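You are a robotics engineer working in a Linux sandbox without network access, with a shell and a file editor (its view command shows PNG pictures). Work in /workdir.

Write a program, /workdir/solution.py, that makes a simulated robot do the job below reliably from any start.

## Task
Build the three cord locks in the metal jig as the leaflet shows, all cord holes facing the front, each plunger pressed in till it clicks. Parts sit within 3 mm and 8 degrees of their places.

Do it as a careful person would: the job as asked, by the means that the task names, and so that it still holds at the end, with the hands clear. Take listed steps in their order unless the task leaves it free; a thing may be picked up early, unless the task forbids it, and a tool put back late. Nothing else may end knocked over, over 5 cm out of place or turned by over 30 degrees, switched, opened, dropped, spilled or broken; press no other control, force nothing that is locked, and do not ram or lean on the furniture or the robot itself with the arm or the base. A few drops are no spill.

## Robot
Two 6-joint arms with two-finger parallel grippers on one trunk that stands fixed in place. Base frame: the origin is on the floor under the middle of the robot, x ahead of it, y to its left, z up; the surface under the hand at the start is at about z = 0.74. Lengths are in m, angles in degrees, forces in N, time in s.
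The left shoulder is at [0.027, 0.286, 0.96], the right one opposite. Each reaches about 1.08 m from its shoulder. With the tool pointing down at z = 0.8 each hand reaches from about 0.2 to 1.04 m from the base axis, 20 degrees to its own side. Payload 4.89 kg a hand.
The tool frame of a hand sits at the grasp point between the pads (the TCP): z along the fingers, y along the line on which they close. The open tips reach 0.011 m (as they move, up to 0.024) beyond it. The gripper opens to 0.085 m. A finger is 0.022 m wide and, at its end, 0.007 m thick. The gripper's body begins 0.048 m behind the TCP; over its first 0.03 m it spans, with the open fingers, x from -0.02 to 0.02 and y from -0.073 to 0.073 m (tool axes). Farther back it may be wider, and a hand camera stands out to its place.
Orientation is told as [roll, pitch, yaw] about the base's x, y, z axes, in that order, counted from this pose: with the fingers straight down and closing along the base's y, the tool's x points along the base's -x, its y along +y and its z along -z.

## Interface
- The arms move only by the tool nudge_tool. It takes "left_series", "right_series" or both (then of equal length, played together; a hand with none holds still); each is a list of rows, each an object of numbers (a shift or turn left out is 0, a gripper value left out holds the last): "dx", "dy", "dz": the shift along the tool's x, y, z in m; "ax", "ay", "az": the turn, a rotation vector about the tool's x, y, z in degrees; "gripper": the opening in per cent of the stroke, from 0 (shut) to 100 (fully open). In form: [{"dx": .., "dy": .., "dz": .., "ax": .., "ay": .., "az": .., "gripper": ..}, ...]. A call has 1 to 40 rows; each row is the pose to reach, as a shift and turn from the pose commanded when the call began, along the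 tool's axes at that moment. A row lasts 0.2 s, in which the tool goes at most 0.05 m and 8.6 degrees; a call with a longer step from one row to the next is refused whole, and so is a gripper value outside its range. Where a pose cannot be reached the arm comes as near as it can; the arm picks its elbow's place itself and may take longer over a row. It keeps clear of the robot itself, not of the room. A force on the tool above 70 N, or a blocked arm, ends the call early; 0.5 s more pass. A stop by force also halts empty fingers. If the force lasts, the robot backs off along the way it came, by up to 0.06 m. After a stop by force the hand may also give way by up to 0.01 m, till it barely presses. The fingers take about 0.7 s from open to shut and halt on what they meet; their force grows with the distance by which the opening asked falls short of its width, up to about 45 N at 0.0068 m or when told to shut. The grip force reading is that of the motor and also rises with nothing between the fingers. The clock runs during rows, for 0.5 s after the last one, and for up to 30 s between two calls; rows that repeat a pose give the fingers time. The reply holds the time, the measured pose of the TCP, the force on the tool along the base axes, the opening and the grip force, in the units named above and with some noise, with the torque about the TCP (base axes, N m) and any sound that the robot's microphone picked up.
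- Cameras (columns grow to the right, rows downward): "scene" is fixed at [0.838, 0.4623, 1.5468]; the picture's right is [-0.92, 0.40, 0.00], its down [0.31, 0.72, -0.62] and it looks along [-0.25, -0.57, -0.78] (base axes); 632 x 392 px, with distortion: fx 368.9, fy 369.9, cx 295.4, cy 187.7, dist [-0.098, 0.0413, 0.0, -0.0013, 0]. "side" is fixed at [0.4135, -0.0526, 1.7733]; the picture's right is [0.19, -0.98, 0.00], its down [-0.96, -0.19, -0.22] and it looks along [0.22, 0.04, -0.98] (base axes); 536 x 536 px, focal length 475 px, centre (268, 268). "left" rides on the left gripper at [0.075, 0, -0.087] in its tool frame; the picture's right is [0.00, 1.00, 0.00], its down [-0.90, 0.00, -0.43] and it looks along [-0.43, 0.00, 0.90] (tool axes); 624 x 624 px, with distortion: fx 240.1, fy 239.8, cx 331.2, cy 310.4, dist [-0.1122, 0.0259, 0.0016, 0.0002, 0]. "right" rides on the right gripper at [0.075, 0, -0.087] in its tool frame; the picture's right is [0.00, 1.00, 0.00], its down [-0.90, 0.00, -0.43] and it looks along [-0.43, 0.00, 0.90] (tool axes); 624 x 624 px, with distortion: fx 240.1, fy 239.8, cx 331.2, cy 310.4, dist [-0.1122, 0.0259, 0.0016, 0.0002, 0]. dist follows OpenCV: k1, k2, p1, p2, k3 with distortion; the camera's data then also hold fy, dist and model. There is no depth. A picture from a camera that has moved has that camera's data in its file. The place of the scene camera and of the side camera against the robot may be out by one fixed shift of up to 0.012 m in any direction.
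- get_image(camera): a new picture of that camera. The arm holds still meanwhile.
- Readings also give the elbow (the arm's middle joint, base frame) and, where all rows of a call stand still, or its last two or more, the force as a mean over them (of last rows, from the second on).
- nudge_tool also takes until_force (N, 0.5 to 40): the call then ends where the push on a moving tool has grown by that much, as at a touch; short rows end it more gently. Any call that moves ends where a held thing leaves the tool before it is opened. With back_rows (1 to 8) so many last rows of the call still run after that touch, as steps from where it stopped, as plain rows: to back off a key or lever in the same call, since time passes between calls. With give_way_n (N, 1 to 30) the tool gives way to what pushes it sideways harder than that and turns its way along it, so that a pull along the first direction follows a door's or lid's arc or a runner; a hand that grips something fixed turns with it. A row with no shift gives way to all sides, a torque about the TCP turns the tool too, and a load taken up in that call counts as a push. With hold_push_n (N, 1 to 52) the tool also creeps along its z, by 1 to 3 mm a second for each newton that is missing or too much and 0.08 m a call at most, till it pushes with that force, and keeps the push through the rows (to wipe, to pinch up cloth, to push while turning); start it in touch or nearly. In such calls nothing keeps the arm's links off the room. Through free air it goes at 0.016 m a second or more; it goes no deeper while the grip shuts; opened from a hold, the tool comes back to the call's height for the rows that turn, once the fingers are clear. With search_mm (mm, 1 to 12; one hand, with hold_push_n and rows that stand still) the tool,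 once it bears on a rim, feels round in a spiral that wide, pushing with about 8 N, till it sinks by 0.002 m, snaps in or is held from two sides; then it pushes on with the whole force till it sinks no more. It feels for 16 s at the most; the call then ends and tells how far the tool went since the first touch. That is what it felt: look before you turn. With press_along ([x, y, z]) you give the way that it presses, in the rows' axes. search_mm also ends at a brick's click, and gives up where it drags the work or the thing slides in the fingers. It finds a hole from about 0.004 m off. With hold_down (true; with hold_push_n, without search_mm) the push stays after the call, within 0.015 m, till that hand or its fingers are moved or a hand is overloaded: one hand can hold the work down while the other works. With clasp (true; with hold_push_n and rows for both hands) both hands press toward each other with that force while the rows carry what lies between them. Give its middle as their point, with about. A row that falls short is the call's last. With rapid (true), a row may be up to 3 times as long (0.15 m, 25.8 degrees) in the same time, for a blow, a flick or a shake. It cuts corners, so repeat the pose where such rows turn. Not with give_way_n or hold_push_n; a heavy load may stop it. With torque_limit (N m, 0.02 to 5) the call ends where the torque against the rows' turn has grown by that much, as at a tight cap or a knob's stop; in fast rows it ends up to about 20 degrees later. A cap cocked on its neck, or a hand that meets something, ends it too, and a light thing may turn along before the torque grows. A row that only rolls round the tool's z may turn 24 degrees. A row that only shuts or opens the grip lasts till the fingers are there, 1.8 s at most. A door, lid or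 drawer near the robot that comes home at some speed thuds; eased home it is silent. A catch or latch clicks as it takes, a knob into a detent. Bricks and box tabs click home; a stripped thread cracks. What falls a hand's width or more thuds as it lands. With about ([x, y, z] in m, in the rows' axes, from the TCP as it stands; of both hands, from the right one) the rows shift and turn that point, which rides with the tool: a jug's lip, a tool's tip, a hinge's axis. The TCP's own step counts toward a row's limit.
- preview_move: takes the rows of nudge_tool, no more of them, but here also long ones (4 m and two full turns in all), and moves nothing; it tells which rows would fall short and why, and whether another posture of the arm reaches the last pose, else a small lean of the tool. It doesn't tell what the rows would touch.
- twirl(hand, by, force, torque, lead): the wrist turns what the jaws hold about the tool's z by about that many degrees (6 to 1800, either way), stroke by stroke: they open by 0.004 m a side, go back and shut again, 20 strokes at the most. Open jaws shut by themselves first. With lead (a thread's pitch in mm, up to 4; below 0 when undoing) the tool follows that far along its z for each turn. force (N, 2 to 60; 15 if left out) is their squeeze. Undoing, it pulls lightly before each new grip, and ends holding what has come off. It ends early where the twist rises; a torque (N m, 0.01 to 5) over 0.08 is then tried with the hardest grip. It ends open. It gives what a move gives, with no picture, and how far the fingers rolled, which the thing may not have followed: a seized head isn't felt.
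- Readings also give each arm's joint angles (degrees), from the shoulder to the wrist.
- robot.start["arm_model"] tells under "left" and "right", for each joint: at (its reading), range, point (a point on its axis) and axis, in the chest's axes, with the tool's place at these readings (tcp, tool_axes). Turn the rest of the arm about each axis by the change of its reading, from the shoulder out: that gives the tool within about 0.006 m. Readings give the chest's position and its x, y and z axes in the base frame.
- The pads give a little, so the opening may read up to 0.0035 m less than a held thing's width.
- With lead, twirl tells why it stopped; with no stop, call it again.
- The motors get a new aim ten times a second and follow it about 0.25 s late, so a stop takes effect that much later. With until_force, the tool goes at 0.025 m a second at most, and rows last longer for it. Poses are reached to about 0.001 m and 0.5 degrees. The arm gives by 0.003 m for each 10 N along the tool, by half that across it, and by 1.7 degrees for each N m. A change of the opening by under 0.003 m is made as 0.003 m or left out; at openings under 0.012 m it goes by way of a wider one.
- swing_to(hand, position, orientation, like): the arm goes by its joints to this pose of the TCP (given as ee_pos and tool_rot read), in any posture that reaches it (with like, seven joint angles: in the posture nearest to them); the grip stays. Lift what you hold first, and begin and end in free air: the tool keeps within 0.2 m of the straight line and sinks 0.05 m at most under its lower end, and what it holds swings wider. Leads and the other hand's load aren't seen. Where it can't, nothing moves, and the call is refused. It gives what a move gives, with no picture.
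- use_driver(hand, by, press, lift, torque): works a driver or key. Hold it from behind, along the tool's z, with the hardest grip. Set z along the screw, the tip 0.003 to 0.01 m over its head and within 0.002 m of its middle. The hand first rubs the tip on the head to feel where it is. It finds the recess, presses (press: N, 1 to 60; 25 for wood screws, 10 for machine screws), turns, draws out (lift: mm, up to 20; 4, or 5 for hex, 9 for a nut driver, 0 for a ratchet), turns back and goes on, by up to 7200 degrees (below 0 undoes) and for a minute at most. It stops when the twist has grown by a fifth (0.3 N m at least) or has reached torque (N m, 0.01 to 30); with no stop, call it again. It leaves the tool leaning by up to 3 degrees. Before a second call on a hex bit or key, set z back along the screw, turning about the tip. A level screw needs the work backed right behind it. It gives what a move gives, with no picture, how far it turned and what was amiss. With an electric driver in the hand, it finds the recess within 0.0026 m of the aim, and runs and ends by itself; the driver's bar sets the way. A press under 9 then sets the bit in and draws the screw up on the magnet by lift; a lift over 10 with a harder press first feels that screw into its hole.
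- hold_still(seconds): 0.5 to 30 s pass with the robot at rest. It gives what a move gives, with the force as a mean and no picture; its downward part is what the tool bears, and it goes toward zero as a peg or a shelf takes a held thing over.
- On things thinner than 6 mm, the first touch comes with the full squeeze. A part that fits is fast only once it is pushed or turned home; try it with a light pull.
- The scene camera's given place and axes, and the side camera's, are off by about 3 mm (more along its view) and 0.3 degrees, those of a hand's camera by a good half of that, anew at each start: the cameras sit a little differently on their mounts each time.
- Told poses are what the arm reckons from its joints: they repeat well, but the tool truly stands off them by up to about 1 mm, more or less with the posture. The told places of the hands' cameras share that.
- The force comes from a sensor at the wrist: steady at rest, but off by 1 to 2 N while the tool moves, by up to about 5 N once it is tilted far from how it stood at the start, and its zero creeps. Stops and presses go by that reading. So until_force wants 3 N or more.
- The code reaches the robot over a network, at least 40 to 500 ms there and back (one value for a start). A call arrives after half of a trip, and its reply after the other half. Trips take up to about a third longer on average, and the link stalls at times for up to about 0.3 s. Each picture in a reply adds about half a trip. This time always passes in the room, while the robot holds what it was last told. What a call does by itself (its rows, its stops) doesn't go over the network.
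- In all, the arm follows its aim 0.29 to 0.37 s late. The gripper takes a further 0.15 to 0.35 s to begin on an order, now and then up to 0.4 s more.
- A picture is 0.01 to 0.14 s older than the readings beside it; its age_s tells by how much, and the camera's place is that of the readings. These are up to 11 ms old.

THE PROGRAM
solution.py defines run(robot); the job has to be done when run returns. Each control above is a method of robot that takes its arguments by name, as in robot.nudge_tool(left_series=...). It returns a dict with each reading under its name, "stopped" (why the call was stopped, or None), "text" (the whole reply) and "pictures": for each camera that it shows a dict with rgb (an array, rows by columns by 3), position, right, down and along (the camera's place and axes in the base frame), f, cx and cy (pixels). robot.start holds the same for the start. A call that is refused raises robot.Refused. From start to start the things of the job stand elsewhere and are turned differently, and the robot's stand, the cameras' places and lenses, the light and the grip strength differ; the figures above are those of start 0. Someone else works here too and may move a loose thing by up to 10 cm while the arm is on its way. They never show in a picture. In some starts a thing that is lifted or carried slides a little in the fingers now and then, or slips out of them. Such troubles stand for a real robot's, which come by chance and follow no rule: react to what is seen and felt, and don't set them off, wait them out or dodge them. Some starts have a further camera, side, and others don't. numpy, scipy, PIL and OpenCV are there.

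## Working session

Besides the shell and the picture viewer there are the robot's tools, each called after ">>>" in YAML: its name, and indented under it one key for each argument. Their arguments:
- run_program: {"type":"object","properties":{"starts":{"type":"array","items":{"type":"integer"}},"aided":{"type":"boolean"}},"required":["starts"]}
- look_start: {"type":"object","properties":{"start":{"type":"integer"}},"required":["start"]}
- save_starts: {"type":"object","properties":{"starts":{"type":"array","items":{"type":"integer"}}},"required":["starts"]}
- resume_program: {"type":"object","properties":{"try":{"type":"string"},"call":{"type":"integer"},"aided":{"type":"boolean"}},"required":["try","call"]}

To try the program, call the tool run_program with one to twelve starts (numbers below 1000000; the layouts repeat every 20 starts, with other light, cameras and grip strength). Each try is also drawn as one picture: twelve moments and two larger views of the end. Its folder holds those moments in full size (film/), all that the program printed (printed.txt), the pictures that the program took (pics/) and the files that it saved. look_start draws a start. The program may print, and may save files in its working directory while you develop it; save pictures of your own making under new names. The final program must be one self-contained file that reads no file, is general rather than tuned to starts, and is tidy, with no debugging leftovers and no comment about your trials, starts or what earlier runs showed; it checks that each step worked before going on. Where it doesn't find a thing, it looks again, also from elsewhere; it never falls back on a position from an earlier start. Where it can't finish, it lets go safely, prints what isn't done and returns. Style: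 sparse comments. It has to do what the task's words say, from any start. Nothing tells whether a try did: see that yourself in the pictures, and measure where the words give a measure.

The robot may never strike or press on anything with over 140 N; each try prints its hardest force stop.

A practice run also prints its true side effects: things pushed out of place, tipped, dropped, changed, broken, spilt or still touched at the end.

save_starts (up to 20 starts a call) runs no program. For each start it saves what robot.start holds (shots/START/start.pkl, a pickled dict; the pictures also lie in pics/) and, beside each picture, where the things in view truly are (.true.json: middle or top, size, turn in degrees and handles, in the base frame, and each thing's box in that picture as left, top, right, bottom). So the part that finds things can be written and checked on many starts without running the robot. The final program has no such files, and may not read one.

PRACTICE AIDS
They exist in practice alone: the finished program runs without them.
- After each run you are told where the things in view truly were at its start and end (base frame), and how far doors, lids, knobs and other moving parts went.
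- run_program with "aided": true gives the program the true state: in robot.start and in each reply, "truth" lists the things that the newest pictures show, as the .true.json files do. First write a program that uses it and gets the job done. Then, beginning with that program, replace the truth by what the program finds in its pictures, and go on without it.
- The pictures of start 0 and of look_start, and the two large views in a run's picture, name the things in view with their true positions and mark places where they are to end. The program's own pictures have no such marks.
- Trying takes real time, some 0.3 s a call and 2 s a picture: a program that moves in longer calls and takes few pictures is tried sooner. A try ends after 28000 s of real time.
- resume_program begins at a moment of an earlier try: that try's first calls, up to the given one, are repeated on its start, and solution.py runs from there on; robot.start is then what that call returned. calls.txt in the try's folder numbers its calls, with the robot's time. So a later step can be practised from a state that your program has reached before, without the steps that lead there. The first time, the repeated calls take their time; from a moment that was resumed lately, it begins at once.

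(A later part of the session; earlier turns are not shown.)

>>> run_program:
  starts: [120,121,123,127,131,132]
  aided: true

```text
start 120: the program ran to its end; ended at 1243 s after 628 calls; force stops 0; side effects: none; picture: runs/016_start120/film.png
truly, at the start (base frame, m): red cord lock barrel middle [0.778, 0.236, 0.756], turned 4.0 degrees; cord lock spring middle [0.608, -0.072, 0.747], turned 43.0 degrees; black cord lock barrel middle [0.827, -0.121, 0.756], turned -96.0 degrees; cord lock spring middle [0.757, -0.147, 0.747], turned -4.0 degrees; teal cord lock barrel middle [0.555, -0.122, 0.756], turned 24.0 degrees; cord lock spring middle [0.547, 0.039, 0.747], turned -76.0 degrees; red cord lock plunger middle [0.787, -0.343, 0.763], turned -84.0 degrees; black cord lock plunger middle [0.668, -0.355, 0.763], turned -84.0 degrees; teal cord lock plunger middle [0.727, -0.349, 0.763], turned -84.0 degrees; barrel block middle [0.72, 0.105, 0.746], turned -90.0 degrees; spring block middle [0.724, -0.321, 0.746], turned -84.0 degrees; brass bag foot middle [0.66, -0.44, 0.754], turned -90.0 degrees; brass bag foot middle [0.73, -0.44, 0.754], turned -90.0 degrees; brass bag foot middle [0.66, -0.5, 0.754], turned -90.0 degrees; brass bag foot middle [0.73, -0.5, 0.754], turned -90.0 degrees; leaflet middle [0.978, 0.031, 0.873], turned -96.0 degrees
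truly, at the end (base frame, m): red cord lock barrel middle [0.695, -0.02, 0.761], turned -91.0 degrees; black cord lock barrel middle [0.696, -0.08, 0.761], turned -85.0 degrees; cord lock spring middle [0.696, -0.14, 0.756], turned -3.0 degrees; teal cord lock barrel middle [0.696, -0.14, 0.761], turned 89.0 degrees; red cord lock plunger middle [0.695, -0.02, 0.778], turned -91.0 degrees; black cord lock plunger middle [0.696, -0.08, 0.778], turned -91.0 degrees; teal cord lock plunger middle [0.696, -0.14, 0.778], turned -91.0 degrees; brass bag foot middle [0.66, -0.44, 0.754], turned -90.0 degrees; brass bag foot middle [0.66, -0.5, 0.754], turned -90.0 degrees; brass bag foot middle [0.73, -0.44, 0.754], turned -90.0 degrees; brass bag foot middle [0.73, -0.5, 0.754], turned -90.0 degrees; spring block middle [0.724, -0.321, 0.746], turned -84.0 degrees
FAULT drop red barrel [ 2. 64. 39.] p28
At the red lock's barrel, the red barrel slipped out of the fingers; looking again.
FAULT drop spring [ 10. -61.  51.] p87
At the teal lock's spring, the spring slipped out of the fingers; looking again.
FAULT offset spring -1.8 p109
FAULT drop red plunger [ 0. 58. 64.] p115
At the red lock's plunger, the red plunger slipped out of the fingers; looking again.
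FAULT drop black plunger [ -4. -35.  71.] p140
At the black lock's plunger, the black plunger slipped out of the fingers; looking again.
FAULT drop teal plunger [  2. -73.  72.] p169
At the teal lock's plunger, the teal plunger slipped out of the fingers; looking again.
All three cord locks are built.

start 121: the program ran to its end; ended at 1367 s after 584 calls; force stops 0; side effects: none; picture: runs/016_start121/film.png
truly, at the start (base frame, m): red cord lock barrel middle [0.5, 0.01, 0.756], turned 16.0 degrees; cord lock spring middle [0.499, -0.32, 0.747], turned 135.0 degrees; black cord lock barrel middle [0.72, 0.011, 0.756], turned 139.0 degrees; cord lock spring middle [0.747, -0.068, 0.747], turned -101.0 degrees; teal cord lock barrel middle [0.704, -0.058, 0.756], turned -31.0 degrees; cord lock spring middle [0.554, -0.301, 0.747], turned -14.0 degrees; red cord lock plunger middle [0.734, -0.26, 0.763], turned -95.0 degrees; black cord lock plunger middle [0.614, -0.249, 0.763], turned -95.0 degrees; teal cord lock plunger middle [0.674, -0.254, 0.763], turned -95.0 degrees; brass bag foot middle [0.61, -0.39, 0.754], turned -90.0 degrees; barrel block middle [0.67, 0.155, 0.746], turned -90.0 degrees; brass bag foot middle [0.61, -0.45, 0.754], turned -90.0 degrees; brass bag foot middle [0.68, -0.39, 0.754], turned -90.0 degrees; brass bag foot middle [0.68, -0.45, 0.754], turned -90.0 degrees; leaflet middle [0.918, 0.079, 0.873], turned -92.0 degrees; spring block middle [0.677, -0.226, 0.746], turned -95.0 degrees
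truly, at the end (base frame, m): red cord lock barrel middle [0.646, 0.03, 0.761], turned 92.0 degrees; cord lock spring middle [0.645, -0.09, 0.756], turned 148.0 degrees; black cord lock barrel middle [0.647, -0.03, 0.761], turned 90.0 degrees; cord lock spring middle [0.646, -0.03, 0.756], turned -109.0 degrees; teal cord lock barrel middle [0.645, -0.09, 0.761], turned -89.0 degrees; cord lock spring middle [0.646, 0.03, 0.756], turned -21.0 degrees; red cord lock plunger middle [0.646, 0.03, 0.778], turned -90.0 degrees; black cord lock plunger middle [0.647, -0.03, 0.778], turned -89.0 degrees; teal cord lock plunger middle [0.645, -0.09, 0.778], turned -86.0 degrees; brass bag foot middle [0.61, -0.45, 0.754], turned -90.0 degrees; brass bag foot middle [0.61, -0.39, 0.754], turned -90.0 degrees; brass bag foot middle [0.68, -0.45, 0.754], turned -90.0 degrees; brass bag foot middle [0.68, -0.39, 0.754], turned -90.0 degrees; red bottom panel middle [0.71, -0.62, 0.755], turned -90.0 degrees; spring block middle [0.677, -0.227, 0.746], turned -95.0 degrees; panel rest middle [0.755, -0.62, 0.747], turned -90.0 degrees
FAULT drop red barrel [-21.  57.  50.] p28
At the red lock's barrel, the red barrel slipped out of the fingers; looking again.
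FAULT offset red barrel 1.5 p50
FAULT drop black barrel [17. 10. 39.] p56
At the black lock's barrel, the black barrel slipped out of the fingers; looking again.
At the teal lock's barrel, the teal barrel slipped out of the fingers; looking again.
The teal lock's barrel does not sit right; looking again.
FAULT offset spring -2.4 p141
FAULT drop red plunger [ 1. 58. 59.] p147
At the red lock's plunger, the red plunger slipped out of the fingers; looking again.
FAULT offset red plunger -2.5 p166
At the black lock's plunger, the black plunger slipped out of the fingers; looking again.
FAULT offset teal plunger -2.9 p200
All three cord locks are built.

start 123: the program ran to its end; ended at 1308 s after 655 calls; force stops 0; side effects: none; picture: runs/016_start123/film.png
truly, at the start (base frame, m): red cord lock barrel middle [0.586, 0.084, 0.756], turned 151.0 degrees; cord lock spring middle [0.902, 0.137, 0.747], turned 157.0 degrees; black cord lock barrel middle [0.814, 0.106, 0.756], turned 70.0 degrees; cord lock spring middle [0.681, 0.207, 0.747], turned 79.0 degrees; teal cord lock barrel middle [0.85, 0.032, 0.756], turned 97.0 degrees; cord lock spring middle [0.67, 0.082, 0.747], turned 100.0 degrees; red cord lock plunger middle [0.891, -0.153, 0.763], turned -59.0 degrees; black cord lock plunger middle [0.787, -0.214, 0.763], turned -59.0 degrees; teal cord lock plunger middle [0.839, -0.183, 0.763], turned -59.0 degrees; brass bag foot middle [0.71, -0.29, 0.754], turned -90.0 degrees; brass bag foot middle [0.71, -0.35, 0.754], turned -90.0 degrees; brass bag foot middle [0.78, -0.29, 0.754], turned -90.0 degrees; brass bag foot middle [0.78, -0.35, 0.754], turned -90.0 degrees; spring block middle [0.825, -0.159, 0.746], turned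 -59.0 degrees; red bottom panel middle [0.81, -0.52, 0.755], turned -90.0 degrees; panel rest middle [0.855, -0.52, 0.747], turned -90.0 degrees
truly, at the end (base frame, m): red cord lock barrel middle [0.746, 0.13, 0.761], turned 91.0 degrees; cord lock spring middle [0.747, 0.07, 0.756], turned -131.0 degrees; black cord lock barrel middle [0.746, 0.07, 0.761], turned 90.0 degrees; cord lock spring middle [0.746, 0.01, 0.756], turned -80.0 degrees; teal cord lock barrel middle [0.746, 0.01, 0.761], turned 90.0 degrees; cord lock spring middle [0.746, 0.129, 0.756], turned 124.0 degrees; red cord lock plunger middle [0.746, 0.13, 0.778], turned -92.0 degrees; black cord lock plunger middle [0.746, 0.07, 0.778], turned -90.0 degrees; teal cord lock plunger middle [0.746, 0.01, 0.778], turned -89.0 degrees; brass bag foot middle [0.71, -0.35, 0.754], turned -90.0 degrees; brass bag foot middle [0.71, -0.29, 0.754], turned -90.0 degrees; brass bag foot middle [0.78, -0.35, 0.754], turned -90.0 degrees; red bottom panel middle [0.81, -0.52, 0.755], turned -90.0 degrees; brass bag foot middle [0.78, -0.29, 0.754], turned -90.0 degrees
FAULT drop red barrel [-7. 58. 40.] p28
At the red lock's barrel, the red barrel slipped out of the fingers; looking again.
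FAULT drop teal barrel [ 73. -45.  47.] p68
At the teal lock's barrel, the teal barrel slipped out of the fingers; looking again.
At the teal lock's barrel, no loose teal barrel was found; looking again.
FAULT drop spring [-15.  78.  58.] p112
At the red lock's spring, the spring slipped out of the fingers; looking again.
FAULT drop spring [12.  5. 55.] p139
At the black lock's spring, the spring slipped out of the fingers; looking again.
FAULT drop spring [-56.   5.  54.] p172
At the teal lock's spring, the spring slipped out of the fingers; looking again.
All three cord locks are built.

start 127: the program ran to its end; ended at 1150 s after 604 calls; force stops 0; side effects: none; picture: runs/016_start127/film.png
truly, at the start (base frame, m): red cord lock barrel middle [0.568, 0.347, 0.756], turned -138.0 degrees; cord lock spring middle [0.707, -0.008, 0.747], turned -114.0 degrees; black cord lock barrel middle [0.431, 0.139, 0.756], turned -173.0 degrees; cord lock spring middle [0.403, 0.06, 0.747], turned 170.0 degrees; teal cord lock barrel middle [0.492, 0.041, 0.756], turned -150.0 degrees; cord lock spring middle [0.526, -0.264, 0.747], turned 11.0 degrees; red cord lock plunger middle [0.681, -0.177, 0.763], turned -84.0 degrees; black cord lock plunger middle [0.562, -0.19, 0.763], turned -84.0 degrees; teal cord lock plunger middle [0.622, -0.184, 0.763], turned -84.0 degrees; barrel block middle [0.62, 0.255, 0.746], turned -90.0 degrees; brass bag foot middle [0.63, -0.29, 0.754], turned -90.0 degrees; brass bag foot middle [0.56, -0.29, 0.754], turned -90.0 degrees; brass bag foot middle [0.63, -0.35, 0.754], turned -90.0 degrees; spring block middle [0.618, -0.156, 0.746], turned -84.0 degrees; brass bag foot middle [0.56, -0.35,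 0.754], turned -90.0 degrees; leaflet middle [0.838, 0.101, 0.873], turned -87.0 degrees
truly, at the end (base frame, m): red cord lock barrel middle [0.595, 0.13, 0.761], turned 91.0 degrees; cord lock spring middle [0.597, 0.07, 0.756], turned -102.0 degrees; black cord lock barrel middle [0.597, 0.07, 0.761], turned -90.0 degrees; teal cord lock barrel middle [0.597, 0.011, 0.761], turned -90.0 degrees; cord lock spring middle [0.596, 0.01, 0.756], turned 21.0 degrees; red cord lock plunger middle [0.595, 0.13, 0.778], turned -88.0 degrees; black cord lock plunger middle [0.597, 0.07, 0.778], turned -89.0 degrees; teal cord lock plunger middle [0.597, 0.011, 0.778], turned -91.0 degrees; brass bag foot middle [0.56, -0.35, 0.754], turned -90.0 degrees; brass bag foot middle [0.56, -0.29, 0.754], turned -90.0 degrees; brass bag foot middle [0.63, -0.35, 0.754], turned -90.0 degrees; red bottom panel middle [0.66, -0.52, 0.755], turned -90.0 degrees; brass bag foot middle [0.63, -0.29, 0.754], turned -90.0 degrees; barrel block middle [0.62, 0.255, 0.746], turned -90.0 degrees; panel rest middle [0.705, -0.52, 0.747], turned -90.0 degrees; bottom stiffener middle [0.747, -0.52, 0.756], turned -90.0 degrees
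FAULT drop red barrel [-1. 65. 44.] p28
At the red lock's barrel, the red barrel slipped out of the fingers; looking again.
At the red lock's barrel, the red barrel slipped out of the fingers; looking again.
FAULT drop black barrel [-20.   9.  45.] p79
At the black lock's barrel, the black barrel slipped out of the fingers; looking again.
FAULT drop teal barrel [-38. -49.  38.] p107
At the teal lock's barrel, the teal barrel slipped out of the fingers; looking again.
FAULT drop spring [-17.  54.  57.] p131
At the red lock's spring, the spring slipped out of the fingers; looking again.
FAULT drop spring [-0.  1. 48.] p161
At the black lock's spring, the spring slipped out of the fingers; looking again.
All three cord locks are built.

start 131: the program ran to its end; ended at 1673 s after 774 calls; force stops 0; side effects: none; picture: runs/016_start131/film.png
truly, at the start (base frame, m): red cord lock barrel middle [0.678, 0.13, 0.756], turned 125.0 degrees; cord lock spring middle [0.537, 0.137, 0.747], turned -6.0 degrees; black cord lock barrel middle [0.664, -0.003, 0.756], turned -26.0 degrees; cord lock spring middle [0.504, -0.085, 0.747], turned -52.0 degrees; teal cord lock barrel middle [0.73, 0.025, 0.756], turned -49.0 degrees; cord lock spring middle [0.438, -0.044, 0.747], turned -3.0 degrees; red cord lock plunger middle [0.628, -0.218, 0.763], turned -68.0 degrees; black cord lock plunger middle [0.516, -0.262, 0.763], turned -68.0 degrees; teal cord lock plunger middle [0.572, -0.24, 0.763], turned -68.0 degrees; brass bag foot middle [0.63, -0.4, 0.754], turned -90.0 degrees; brass bag foot middle [0.63, -0.34, 0.754], turned -90.0 degrees; brass bag foot middle [0.56, -0.4, 0.754], turned -90.0 degrees; brass bag foot middle [0.56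, -0.34, 0.754], turned -90.0 degrees; barrel block middle [0.62, 0.205, 0.746], turned -90.0 degrees; spring block middle [0.561, -0.214, 0.746], turned -68.0 degrees; red bottom panel middle [0.66, -0.57, 0.755], turned -90.0 degrees
truly, at the end (base frame, m): red cord lock barrel middle [0.597, 0.08, 0.761], turned 91.0 degrees; cord lock spring middle [0.595, 0.02, 0.756], turned 1.0 degrees; black cord lock barrel middle [0.596, 0.02, 0.761], turned -90.0 degrees; cord lock spring middle [0.406, -0.01, 0.746], turned -179.0 degrees; teal cord lock barrel middle [0.596, -0.04, 0.761], turned -90.0 degrees; cord lock spring middle [0.597, 0.081, 0.756], turned -7.0 degrees; red cord lock plunger middle [0.597, 0.08, 0.778], turned -88.0 degrees; black cord lock plunger middle [0.596, 0.02, 0.778], turned -89.0 degrees; teal cord lock plunger middle [0.572, -0.24, 0.763], turned -68.0 degrees; brass bag foot middle [0.56, -0.4, 0.754], turned -90.0 degrees; brass bag foot middle [0.56, -0.34, 0.754], turned -90.0 degrees; brass bag foot middle [0.63, -0.4, 0.754], turned -90.0 degrees; brass bag foot middle [0.63, -0.34, 0.754], turned -90.0 degrees; red bottom panel middle [0.66, -0.57, 0.755], turned -90.0 degrees; spring block middle [0.561, -0.214, 0.746], turned -68.0 degrees; panel rest middle [0.705, -0.57, 0.747], turned -90.0 degrees
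FAULT drop teal barrel [ 66. -28.  43.] p42
At the teal lock's barrel, the teal barrel slipped out of the fingers; looking again.
FAULT drop spring [-3. 63. 50.] p66
At the red lock's spring, the spring slipped out of the fingers; looking again.
FAULT drop spring [-7. -6. 53.] p93
At the black lock's spring, the spring slipped out of the fingers; looking again.
At the teal lock's spring, no loose steel spring was found; looking again.
At the teal lock's spring, no loose steel spring was found; looking again.
At the teal lock's spring, the spring is no longer as it was; looking again.
At the teal lock's spring, no loose steel spring was found; looking again.
At the teal lock's spring, no loose steel spring was found; looking again.
At the teal lock's spring, the fingers have no room at the spring; looking again.
At the teal lock's spring, no loose steel spring was found; looking again.
FAULT drop black plunger [ -7. -17.  66.] p248
At the black lock's plunger, the black plunger slipped out of the fingers; looking again.
FAULT offset black plunger -2.6 p275
At the black lock's plunger, the black plunger did not go in; looking again.
Not done: spring of the teal lock, plunger of the teal lock.

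start 132: the program ran to its end; ended at 1155 s after 590 calls; force stops 0; side effects: none; picture: runs/016_start132/film.png
truly, at the start (base frame, m): red cord lock barrel middle [0.691, 0.013, 0.756], turned -147.0 degrees; cord lock spring middle [0.512, -0.176, 0.747], turned 140.0 degrees; black cord lock barrel middle [0.661, -0.085, 0.756], turned -60.0 degrees; cord lock spring middle [0.531, 0.01, 0.747], turned -151.0 degrees; teal cord lock barrel middle [0.485, 0.216, 0.756], turned 27.0 degrees; cord lock spring middle [0.806, -0.274, 0.747], turned 82.0 degrees; red cord lock plunger middle [0.725, -0.27, 0.763], turned -98.0 degrees; black cord lock plunger middle [0.606, -0.252, 0.763], turned -98.0 degrees; teal cord lock plunger middle [0.665, -0.261, 0.763], turned -98.0 degrees; barrel block middle [0.62, 0.155, 0.746], turned -90.0 degrees; spring block middle [0.669, -0.233, 0.746], turned -98.0 degrees; brass bag foot middle [0.63, -0.39, 0.754], turned -90.0 degrees; brass bag foot middle [0.56, -0.39, 0.754], turned -90.0 degrees; brass bag foot middle [0.63, -0.45, 0.754], turned -90.0 degrees; leaflet middle [0.856, 0.076, 0.873], turned -89.0 degrees; brass bag foot middle [0.56, -0.45, 0.754], turned -90.0 degrees
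truly, at the end (base frame, m): red cord lock barrel middle [0.597, 0.031, 0.761], turned -90.0 degrees; cord lock spring middle [0.597, 0.031, 0.756], turned 116.0 degrees; black cord lock barrel middle [0.595, -0.03, 0.761], turned -88.0 degrees; cord lock spring middle [0.595, -0.03, 0.756], turned 148.0 degrees; teal cord lock barrel middle [0.597, -0.09, 0.761], turned -89.0 degrees; cord lock spring middle [0.596, -0.09, 0.756], turned 13.0 degrees; red cord lock plunger middle [0.597, 0.031, 0.778], turned -90.0 degrees; black cord lock plunger middle [0.595, -0.03, 0.778], turned -88.0 degrees; teal cord lock plunger middle [0.597, -0.09, 0.778], turned -93.0 degrees; brass bag foot middle [0.56, -0.45, 0.754], turned -90.0 degrees; brass bag foot middle [0.56, -0.39, 0.754], turned -90.0 degrees; brass bag foot middle [0.63, -0.45, 0.754], turned -90.0 degrees; brass bag foot middle [0.63, -0.39, 0.754], turned -90.0 degrees; red bottom panel middle [0.66, -0.62, 0.755], turned -90.0 degrees; panel rest middle [0.705, -0.62, 0.747], turned -90.0 degrees; spring block middle [0.669, -0.233, 0.746], turned -98.0 degrees
FAULT drop black barrel [ 12. -11.  44.] p36
At the black lock's barrel, the black barrel slipped out of the fingers; looking again.
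FAULT drop teal barrel [ -4. -52.  46.] p62
At the teal lock's barrel, the teal barrel slipped out of the fingers; looking again.
At the red lock's spring, the fingers did not close on the spring; looking again.
FAULT drop spring [-45.  52.  51.] p108
At the red lock's spring, the spring slipped out of the fingers; looking again.
FAULT drop spring [-8. -2. 41.] p135
At the black lock's spring, the spring slipped out of the fingers; looking again.
FAULT drop spring [  60. -112.   59.] p155
At the teal lock's spring, the spring slipped out of the fingers; looking again.
All three cord locks are built.
```

```bash
cd /workdir; ls; ls runs | tail -20; wc -l src/*.py; cat src/10_base.py src/20_view.py
```

```text
dev
log.txt
pics
runs
shots
solution.py
src
start0
truth.py
v
014_start100
014_start101
014_start102
014_start103
014_start104
014_start107
014_start109
014_start97
015_start110
015_start111
015_start112
015_start113
015_start114
015_start118
016_start120
016_start121
016_start123
016_start127
016_start131
016_start132
   80 src/10_base.py
  114 src/20_view.py
  115 src/30_jig.py
  164 src/40_parts.py
  178 src/45_measure.py
  125 src/50_scene.py
  155 src/60_arm.py
  246 src/70_hands.py
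  223 src/80_job.py
 1400 total
"""Builds three cord locks in the jig: the barrels, then the springs, then the plungers."""
from functools import cached_property
from itertools import product

import cv2
import numpy as np
from scipy import ndimage
from scipy.optimize import least_squares
from scipy.spatial.transform import Rotation

MM = 0.001
UP = np.array([0.0, 0.0, 1.0])
TABLE = 0.74
JIG_HEIGHT = 16 * MM
POCKET_DEPTH = 11 * MM
POCKETS = {"red": 60 * MM, "black": 0.0, "teal": -60 * MM}
GREY = 120.0


class Trouble(Exception):
    """A step did not work out; the hands are to let go and the table is to be looked over again."""


def unit(v):
    return v / np.linalg.norm(v, axis=-1, keepdims=True)


def heading(yaw):
    return np.array([np.cos(np.radians(yaw)), np.sin(np.radians(yaw)), 0.0])


def bearing(v):
    return np.degrees(np.arctan2(v[1], v[0]))


def wrap(angle, period=360.0):
    return (angle + period / 2) % period - period / 2


def turn(vector):
    return Rotation.from_rotvec(vector).as_matrix()


def tool_axes(rpy):
    return Rotation.from_euler("xyz", rpy, degrees=True).as_matrix() @ np.diag([-1.0, 1.0, -1.0])


def sample(image, uv):
    """Bilinear look-up at pixel positions of any shape."""
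    flat = np.nan_to_num(uv.reshape(-1, 2)).astype(np.float32)
    count = len(flat)
    flat = np.pad(flat, ((0, -count % 256), (0, 0))).reshape(-1, 256, 2)
    values = cv2.remap(image, flat, None, cv2.INTER_LINEAR, borderMode=cv2.BORDER_REPLICATE)
    return values.reshape(-1, *image.shape[2:])[:count].reshape(uv.shape[:-1] + image.shape[2:])


def blur(image, sigma):
    return cv2.GaussianBlur(image.astype(np.float32), (0, 0), sigma)


def haze(image):
    return cv2.blur(cv2.blur(np.float32(image), (61, 61)), (61, 61))


def ramp(value, zero, one):
    return np.clip((value - zero) / (one - zero), 0, 1).astype(np.float32)


def plane(middle, half, step):
    """A level square grid of points, indexed by x and y."""
    line = np.arange(-round(half / step), round(half / step) + 1) * step
    return np.stack(np.meshgrid(line, line, [0.0], indexing="ij"), -1)[:, :, 0] + middle


def solve(misses, x, prior, spread, scale):
    """Least squares that shrugs off misses well over the scale (pixels) but heeds the prior."""
    def cost(y):
        r = misses(y)
        return np.r_[np.sign(r) * scale * np.sqrt(np.log1p((r / scale) ** 2)), 0.5 * (y - prior) / spread]
    return least_squares(cost, x, x_scale=np.minimum(spread, 0.01), max_nfev=12).x
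# ---------------------------------------------------------------- pictures

class View:
    """A hand camera's picture with its place, corrected for the mount and the colour cast."""

    def __init__(self, picture, mount=np.zeros(6), white=None, jig=None):
        u, _, vt = np.linalg.svd(np.array([picture[k] for k in ("right", "down", "along")], float).T)
        self.told = np.array(picture["position"], float), u @ vt
        self.focal = np.array([picture["f"], picture.get("fy", picture["f"])])
        self.centre = np.array([picture["cx"], picture["cy"]])
        self.dist = np.array(picture.get("dist", np.zeros(5)), float)
        self.raw = np.ascontiguousarray(picture["rgb"][..., :3])
        if white is None:
            white = np.median(self.raw[:len(self.raw) // 2].reshape(-1, 3), 0)
        self.rgb = self.raw * np.float32(GREY / white)
        self.grey = self.rgb @ np.float32([0.3, 0.59, 0.11])
        self.jig = jig
        self.remount(mount)

    def remount(self, mount):
        origin, axes = self.told
        self.origin, self.axes = origin + axes @ mount[:3], axes @ turn(mount[3:])

    def slopes(self, points):
        q = (points - self.origin) @ self.axes
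        depth = np.maximum(q[..., 2], 1e-4)
        return q[..., 0] / depth, q[..., 1] / depth

    def project(self, points):
        x, y = self.slopes(points)
        k1, k2, p1, p2, k3 = self.dist
        r = np.minimum(x * x + y * y, 4.0)
        gain = 1 + r * (k1 + r * (k2 + r * k3))
        bent = [x * gain + 2 * p1 * x * y + p2 * (r + 2 * x * x), y * gain + p1 * (r + 2 * y * y) + 2 * p2 * x * y]
        return np.stack(bent, -1) * self.focal + self.centre

    def locate(self, points):
        """Pixels of the points, and which of them are in the picture and clear of the open gripper."""
        x, y = self.slopes(points)
        uv = self.project(points)
        gripper = np.interp(abs(x), [0.3, 0.31, 0.55, 0.7, 1.1, 1.5], [0.6, 0.11, 0.16, 0.37, 0.44, 0.85])
        framed = (abs(uv - np.array(self.grey.shape[::-1]) / 2) < len(self.grey) / 2 - 4).all(-1)
        return uv, framed & (y < gripper) & (x * x + y * y < 3.0)

    def framed(self, points):
        return self.locate(points)[1]

    def cover(self, points):
        """The pixels under a convex solid."""
        mask = np.zeros(self.grey.shape, np.uint8)
        uv = np.clip(self.project(points[(points - self.origin) @ self.axes[:, 2] > 0.01]), -2000, 2000)
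        if len(uv):
            cv2.fillConvexPoly(mask, cv2.convexHull(np.int32(np.round(uv))), 1)
        return mask > 0

    @cached_property
    def layers(self):
        """How much each pixel looks like each kind of stuff."""
        soft = blur(self.rgb, 0.7)
        level = soft.mean(-1)
        warm, blue = ((soft[..., k] - soft[..., 1]) / (level + 6) for k in (0, 2))
        chroma = np.hypot(warm, blue)
        grain = blur(abs(blur(self.grey, 0.5) - blur(self.grey, 1.6)), 1.0) / blur(self.grey + 5, 4.0)
        light = 0.75 * GREY
        for _ in range(2):
            table = (chroma < 0.1) & (level > 0.82 * light) & (level < 1.3 * GREY)
            light = (haze(level * table) + 0.02 * GREY) / (haze(table) + 0.02)
        black = ramp(level / light, 0.8, 0.6) * ramp(chroma * (level + 6), 20, 13)
        regions, _ = ndimage.label(black < 0.4)
        gleams = np.bincount(regions.ravel())[regions] < 3500
        layers = {"red": ramp(warm, 0.3, 0.7) * ramp(blue, -0.3, -0.15),
                  "teal": ramp(warm, -0.12, -0.32) * ramp(blue - 0.15 * warm, -0.04, 0.01),
                  "black": np.maximum(black, gleams & (regions > 0) & (chroma < 0.15)),
                  "wood": ramp(np.hypot(warm - 0.17, blue + 0.22), 0.17, 0.11),
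                  "mat": ramp(np.hypot(warm + 0.3, blue + 0.11), 0.2, 0.14) * ramp(blue, -0.01, -0.04),
                  "table": ramp(chroma, 0.16, 0.08) * ramp(level, 45, 60),
                  "lines": ramp(grain - np.median(grain), 0.008, 0.035)}
        for colour in POCKETS:
            label = self.cover(self.jig.box(LABEL_FRONT, LABEL_BACK, LABEL_SIDE, 0, POCKETS[colour], 1.5 * MM))
            layers[colour][label] *= 0.35
        solid = ndimage.binary_opening((chroma > 0.15) | (level < 0.5 * light), np.ones((5, 5)))
        solid |= self.cover(self.jig.box(JIG_FRONT, JIG_BACK, JIG_SIDE, JIG_HEIGHT))
        layers["calm"] = np.float32(~ndimage.binary_dilation(solid, iterations=5))
        layers["wire"] = layers["lines"] * layers["calm"]
        return {name: np.uint8(255 * layer) for name, layer in layers.items()}

    def share(self, name, uv):
        return sample(self.layers[name], uv) / np.float32(255)


def vote(views, names, points):
    """The mean of these layers over the views that see each point, and how many do."""
    total, count = 0.0, 0
    for view in views:
        uv, seen = view.locate(points)
        total = total + np.array([view.share(name, uv) for name in names]) * seen
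        count = count + seen
    return *(total / np.maximum(count, 1)), count


def find_edges(image, view, points, outward, reach, least):
    """Looks across an expected outline for the nearest steep fall of the image."""
    uv = view.project(points)
    along = view.project(points + 0.1 * MM * unit(np.cross(outward, points - view.origin))) - uv
    normal = unit(along[:, ::-1] * [1, -1])
    normal *= np.sign(((view.project(points + 0.1 * MM * outward) - uv) * normal).sum(1))[:, None]
    steps = np.arange(-reach - 1, reach + 1.01, 0.25)
    values = sample(image, uv[:, None] + steps[:, None] * normal[:, None])
    fall, steps = values[:, :-6] - values[:, 6:], steps[3:-3]
    best = (fall * np.exp(-0.5 * (steps / reach) ** 2))[:, 1:-1].argmax(1) + 1
    peak = fall[np.arange(len(uv)), best]
    weight = np.exp(-0.5 * (steps - steps[best, None]) ** 2) * np.maximum(fall - peak[:, None] / 2, 0)
    offset = (weight * steps).sum(1) / (weight.sum(1) + 1e-9)
    return uv + offset[:, None] * normal, normal, peak > least
```

```bash
cd /workdir; cat src/30_jig.py src/40_parts.py
```

```text
# ---------------------------------------------------------------- the jig

JIG_BACK, JIG_FRONT, JIG_SIDE = 24.15 * MM, -36.15 * MM, 105.15 * MM
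LABEL_BACK, LABEL_FRONT, LABEL_SIDE = -18.75 * MM, -31.15 * MM, 16.75 * MM
POCKET_RADIUS = 11.5 * MM


class Jig:
    """Origin on the top face at the middle pocket, x away from the labels."""

    def __init__(self, origin, yaw):
        self.origin, self.yaw = np.array(origin, float), yaw
        self.axes = turn(np.radians(yaw) * UP)

    def place(self, points):
        return self.origin + np.asarray(points) @ self.axes.T

    def local(self, points):
        return (points - self.origin) @ self.axes

    def box(self, front, back, side, depth, y=0.0, margin=0.0):
        return self.place([(u, v, w) for u in (front - margin, back + margin)
                           for v in y + np.linspace(-1, 1, 5) * (side + margin) for w in (0, -depth)])

    def pocket(self, colour):
        return self.place([0, POCKETS[colour], -POCKET_DEPTH])


def on_jig(local, margin=0.0):
    x, y = local[..., 0], local[..., 1]
    return (x > JIG_FRONT - margin) & (x < JIG_BACK + margin) & (abs(y) < JIG_SIDE + margin)


def on_label(local, colour, margin=0.0):
    x, y = local[..., 0], local[..., 1]
    return (x > LABEL_FRONT - margin) & (x < LABEL_BACK + margin) & (abs(y - POCKETS[colour]) < LABEL_SIDE + margin)


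def jig_outline():
    """Points on the edges of the top face, each with the way in which the picture darkens."""
    points, outward = [], []

    def line(a, b, normal, count):
        points.extend(np.linspace(a, b, count))
        outward.extend([normal] * count)

    line((JIG_BACK, -0.095), (JIG_BACK, 0.095), (1, 0), 40)
    line((JIG_FRONT, -0.095), (JIG_FRONT, 0.095), (-1, 0), 40)
    for side in (1, -1):
        line((-0.028, side * JIG_SIDE), (0.016, side * JIG_SIDE), (0, side), 12)
    for y in POCKETS.values():
        line((LABEL_BACK, y - 0.015), (LABEL_BACK, y + 0.015), (-1, 0), 8)
        line((LABEL_FRONT, y - 0.015), (LABEL_FRONT, y + 0.015), (1, 0), 8)
        for side in (1, -1):
            line((-0.029, y + side * LABEL_SIDE), (-0.021, y + side * LABEL_SIDE), (0, -side), 4)
    return np.pad(points, ((0, 0), (0, 1))), np.pad(outward, ((0, 0), (0, 1))).astype(float)


def spot_jig(view):
    """Match score and rough place of the jig in one picture."""
    step = 2 * MM
    grid = plane([0.68, 0.0, TABLE + JIG_HEIGHT], 0.46, step)
    uv, seen = view.locate(grid)
    image = np.where(seen[..., None], sample(view.rgb, uv), np.float32(GREY))
    best = 0.0, None
    for yaw in range(-24, 25, 3):
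        local = Jig([0, 0, 0], yaw).local(plane([0, 0, 0], 0.124, step))
        pattern = np.full(local.shape, GREY, np.float32)
        pattern[on_jig(local)] = 215
        for colour, paint in (("red", (185, 70, 80)), ("black", (80, 80, 85)), ("teal", (70, 135, 145))):
            pattern[on_label(local, colour)] = paint
        mask = on_jig(local, 8 * MM).astype(np.float32)
        score = cv2.matchTemplate(image, blur(pattern, 0.7), cv2.TM_CCOEFF_NORMED, mask=mask)
        score = np.where(abs(score) < 0.999, score, 0)
        at = np.unravel_index(score.argmax(), score.shape)
        if score[at] > best[0]:
            best = score[at], Jig(grid[at[0] + len(local) // 2, at[1] + len(local) // 2], yaw)
    return best


def calibrate(views, jig):
    """The jig's place as this arm reckons it, the camera's mount error and the share of edges that agree."""
    points, outward = jig_outline()
    first = np.r_[jig.origin, np.radians(jig.yaw), np.zeros(6)]
    spread = np.r_[0.05, 0.05, 1 * MM, 0.2, [2 * MM] * 3, [0.004] * 3]
    images = [blur(view.grey, 0.6) for view in views]

    def apply(x):
        for view in views:
            view.remount(x[4:])
        return Jig(x[:3], np.degrees(x[3]))

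    def misses(x):
        world = apply(x).place(points)
        return np.concatenate([((view.project(world[use]) - found[use]) * normal[use]).sum(1)
                               for view, (found, normal, use) in zip(views, marks)])

    x = first
    for reach in (9, 6, 4, 3, 2, 2):
        jig = apply(x)
        world, marks, expected = jig.place(points), [], 0
        for view, image in zip(views, images):
            found, normal, clear = find_edges(image, view, world, outward @ jig.axes.T, reach, 8)
            seen = view.framed(world)
            marks.append((found, normal, clear & seen))
            expected += seen.sum()
        x = solve(misses, x, first, spread, reach / 6)
    return apply(x), x[4:], (abs(misses(x)) < 0.6).sum() / max(expected, 200)


def table_colour(views, jig):
    spots = plane(jig.place([-0.09, 0, -JIG_HEIGHT]), 0.14, 8 * MM)
    spots = spots[~on_jig(jig.local(spots), 15 * MM)]
    looks = [(view, *view.locate(spots)) for view in views]
    return np.median(np.concatenate([sample(view.raw, uv)[seen] for view, uv, seen in looks]), 0)
# ---------------------------------------------------------------- the parts

# Cylinders as (radius, from, to) along the axis, counted from the part's middle.
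SHAPES = {"barrel": np.array([(10.5, -16.5, 16.5)]) * MM,
          "plunger": np.array([(7.0, -15.0, 6.0), (9.7, 6.0, 14.5)]) * MM,
          "spring": np.array([(6.0, -7.0, 7.0)]) * MM}
HOLE_LEVEL = {"barrel": 9 * MM, "plunger": -4.7 * MM}
HOLE_RADIUS, BORE_RADIUS, WALL = 3.25 * MM, 7.5 * MM, 3 * MM
LYING_TILT = {"barrel": 90, "plunger": 82, "spring": 90}
LEANING_TILTS = {"barrel": [25, 55], "plunger": [25, 55, 110, 145]}


class Part:
    """The axis points to the barrel's mouth or the plunger's head; hole is the cord hole's direction.

    A part that is sunk in something is hidden below the level of brim.
    """

    def __init__(self, kind, colour, centre, axis=UP, hole=None, brim=0.0):
        self.kind, self.colour, self.hole, self.brim = kind, colour, hole, brim
        self.centre, self.axis = np.array(centre, float), unit(np.array(axis, float))
        self.shape = SHAPES[kind]
        self.radius, self.half = self.shape[:, 0].max(), -self.shape[0, 1]
        self.name, self.layer = (kind, "lines") if kind == "spring" else (f"{colour} {kind}", colour)

    @property
    def tilt(self):
        return np.degrees(np.arccos(np.clip(self.axis[2], -1, 1)))

    @property
    def foot(self):
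        return self.centre - self.half * self.axis

    @property
    def lowest(self):
        return min(rim[:, 2].min() for rim in self.rims())

    @property
    def standing(self):
        return self.tilt < 8

    def on_floor(self, level, sunk=0.0):
        return Part(self.kind, self.colour, self.centre + (level - sunk - self.lowest) * UP, self.axis, brim=level * (sunk > 0))

    def moved(self, rotation, shift):
        hole = None if self.hole is None else rotation @ self.hole
        return Part(self.kind, self.colour, rotation @ self.centre + shift, rotation @ self.axis, hole, self.brim)

    def spokes(self, angles, zero=None):
        """Unit vectors round the axis, counted from the direction nearest to zero."""
        zero = np.eye(3)[abs(self.axis).argmin()] if zero is None else zero
        side = unit(np.cross(self.axis, zero))
        angles = np.radians(angles)[..., None]
        return np.cos(angles) * np.cross(side, self.axis) + np.sin(angles) * side

    def rims(self, count=20):
        spokes = self.spokes(np.arange(count) * 360 / count)
        return [np.concatenate([self.centre + r * spokes + h * self.axis for h in ends]) for r, *ends in self.shape]

    def outline(self, view):
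        """Points of the part on its outline in that view, and their outward directions."""
        eye, points, outward, owner = view.origin - self.centre, [], [], []
        for index, (radius, low, high) in enumerate(self.shape):
            graze = np.degrees(np.arccos(min(1.0, radius / np.linalg.norm(np.cross(eye, self.axis)))))
            levels = np.arange(low + 1.5 * MM, high - 1 * MM, 1.5 * MM)
            for spoke in self.spokes(np.array([graze, -graze]), eye):
                points += list(radius * spoke + levels[:, None] * self.axis)
                outward += [spoke] * len(levels)
            angles = np.arange(-175.0, 180, 10)
            for level, way in ((low, -self.axis), (high, self.axis)):
                facing = (eye - level * self.axis) @ way > 0
                for spoke in self.spokes(angles[(abs(angles) > graze) == facing], eye):
                    tangent = np.cross(self.axis, spoke)
                    normal = unit(np.cross(tangent, eye))
                    points.append(radius * spoke + level * self.axis)
                    outward.append(normal * np.sign(normal @ (spoke + way)))
            owner += [index] * (len(points) - len(owner))
        points, outward = self.centre + np.array(points), np.array(outward)
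        hulls = [cv2.convexHull(view.project(rim).astype(np.float32)) for rim in self.rims()]
        bare = [all(k == index or cv2.pointPolygonTest(hull, tuple(uv), True) < -1 for k, hull in enumerate(hulls))
                for index, uv in zip(owner, view.project(points))]
        bare &= points[:, 2] > self.brim
        return points[bare], outward[bare]


def attitudes(colour, spot, floors):
    """The ways in which a barrel or a plunger can rest at a spot on any of these floors, or lean at a step."""
    for kind, leaning in LEANING_TILTS.items():
        for tilt in [0, LYING_TILT[kind], 180][:2 + (kind == "plunger")] + leaning * (len(floors) > 1):
            for yaw in range(0, 360 if tilt % 90 else 180, 30 if tilt in leaning else 20) if tilt % 180 else [0]:
                part = Part(kind, colour, spot, np.sin(np.radians(tilt)) * heading(yaw) + np.cos(np.radians(tilt)) * UP)
                yield from (part.on_floor(*floor) for floor in floors)


def match_shape(views, guesses, slack):
    """Slides each guess over the level plane; gives the one whose outline best holds the patch of its stuff."""
    step, size, layer = 1 * MM, 50, guesses[0].layer
    middle = np.mean([guess.centre for guess in guesses], 0)
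    grid = plane(middle, size * step + slack, step)
    patches = []
    for view in views:
        uv, seen = view.locate(grid)
        ray = unit(view.origin - middle)
        if ray[2] > 0.45 and view.framed(plane(middle, 8 * MM, 8 * MM)).all():
            patches.append((view, np.float32((2 * view.share(layer, uv) - 1) * seen * ray[2])))
    best = 0.0, None
    for guess in guesses if patches else []:
        gain, rims = 0.0, [np.maximum(rim, [-np.inf, -np.inf, guess.brim]) for rim in guess.rims()]
        for view, patch in patches:
            shadow = np.zeros((2 * size + 1,) * 2, np.uint8)
            for rim in rims:
                ray = rim - view.origin
                flat = view.origin + ray * (middle[2] - view.origin[2]) / ray[:, 2:]
                corners = np.int32(np.round(16 * ((flat - middle)[:, 1::-1] / step + size)))
                cv2.fillConvexPoly(shadow, cv2.convexHull(corners), 1, shift=4)
            gain = gain + cv2.matchTemplate(patch, np.float32(shadow), cv2.TM_CCORR)
        at = np.unravel_index(gain.argmax(), gain.shape)
        if gain[at] > best[0]:
            best = gain[at], guess.moved(np.eye(3), np.r_[np.array(at) * step - slack, 0])
    return best[1]


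def tint(view, colour):
    """The picture as one channel in which that colour is bright."""
    blend = {"red": (1, -1, 0), "teal": (-1, -0.3, 1.3), "black": (-0.3, -0.59, -0.11)}[colour]
    return blur(view.rgb @ np.float32(blend), 0.6)


def fit_outline(views, part, spread):
    """Refines a barrel's or plunger's pose on its edges; spread is the doubt in shift and turn."""
    def posed(x):
        rotation = turn(x[3:])
        return rotation, part.centre + x[:3] - rotation @ part.centre

    def misses(x):
        rotation, shift = posed(x)
        return np.concatenate([((view.project(points @ rotation.T + shift) - found) * normal).sum(1)
                               for view, points, found, normal in marks])

    images = [tint(view, part.colour) for view in views]
    x = np.zeros(6)
    for reach in (6, 4, 3, 2):
        rotation, shift = posed(x)
        marks, expected = [], 0
        for view, image in zip(views, images):
            points, outward = part.moved(rotation, shift).outline(view)
            found, normal, clear = find_edges(image, view, points, outward, reach, 6)
            seen = view.framed(points)
            use = clear & seen
            marks.append((view, ((points - shift) @ rotation)[use], found[use], normal[use]))
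            expected += seen.sum()
        x = solve(misses, x, 0.0, spread, reach / 4)
    return part.moved(*posed(x)), (abs(misses(x)) < 1.2).sum() / max(expected, 20)


def distinct(views, part):
    """How much more of the part's stuff there is within its outline than round it; the median over the views."""
    scores = []
    for view in views:
        if view.framed(plane(part.centre, 8 * MM, 8 * MM)).all():
            points, outward = part.outline(view)
            inside, outside = (view.share(part.layer, view.project(points + gap * MM * outward)) for gap in (-2.5, 4))
            scores.append(inside.mean() - outside.mean())
    return np.median(scores) if scores else 0.0
```

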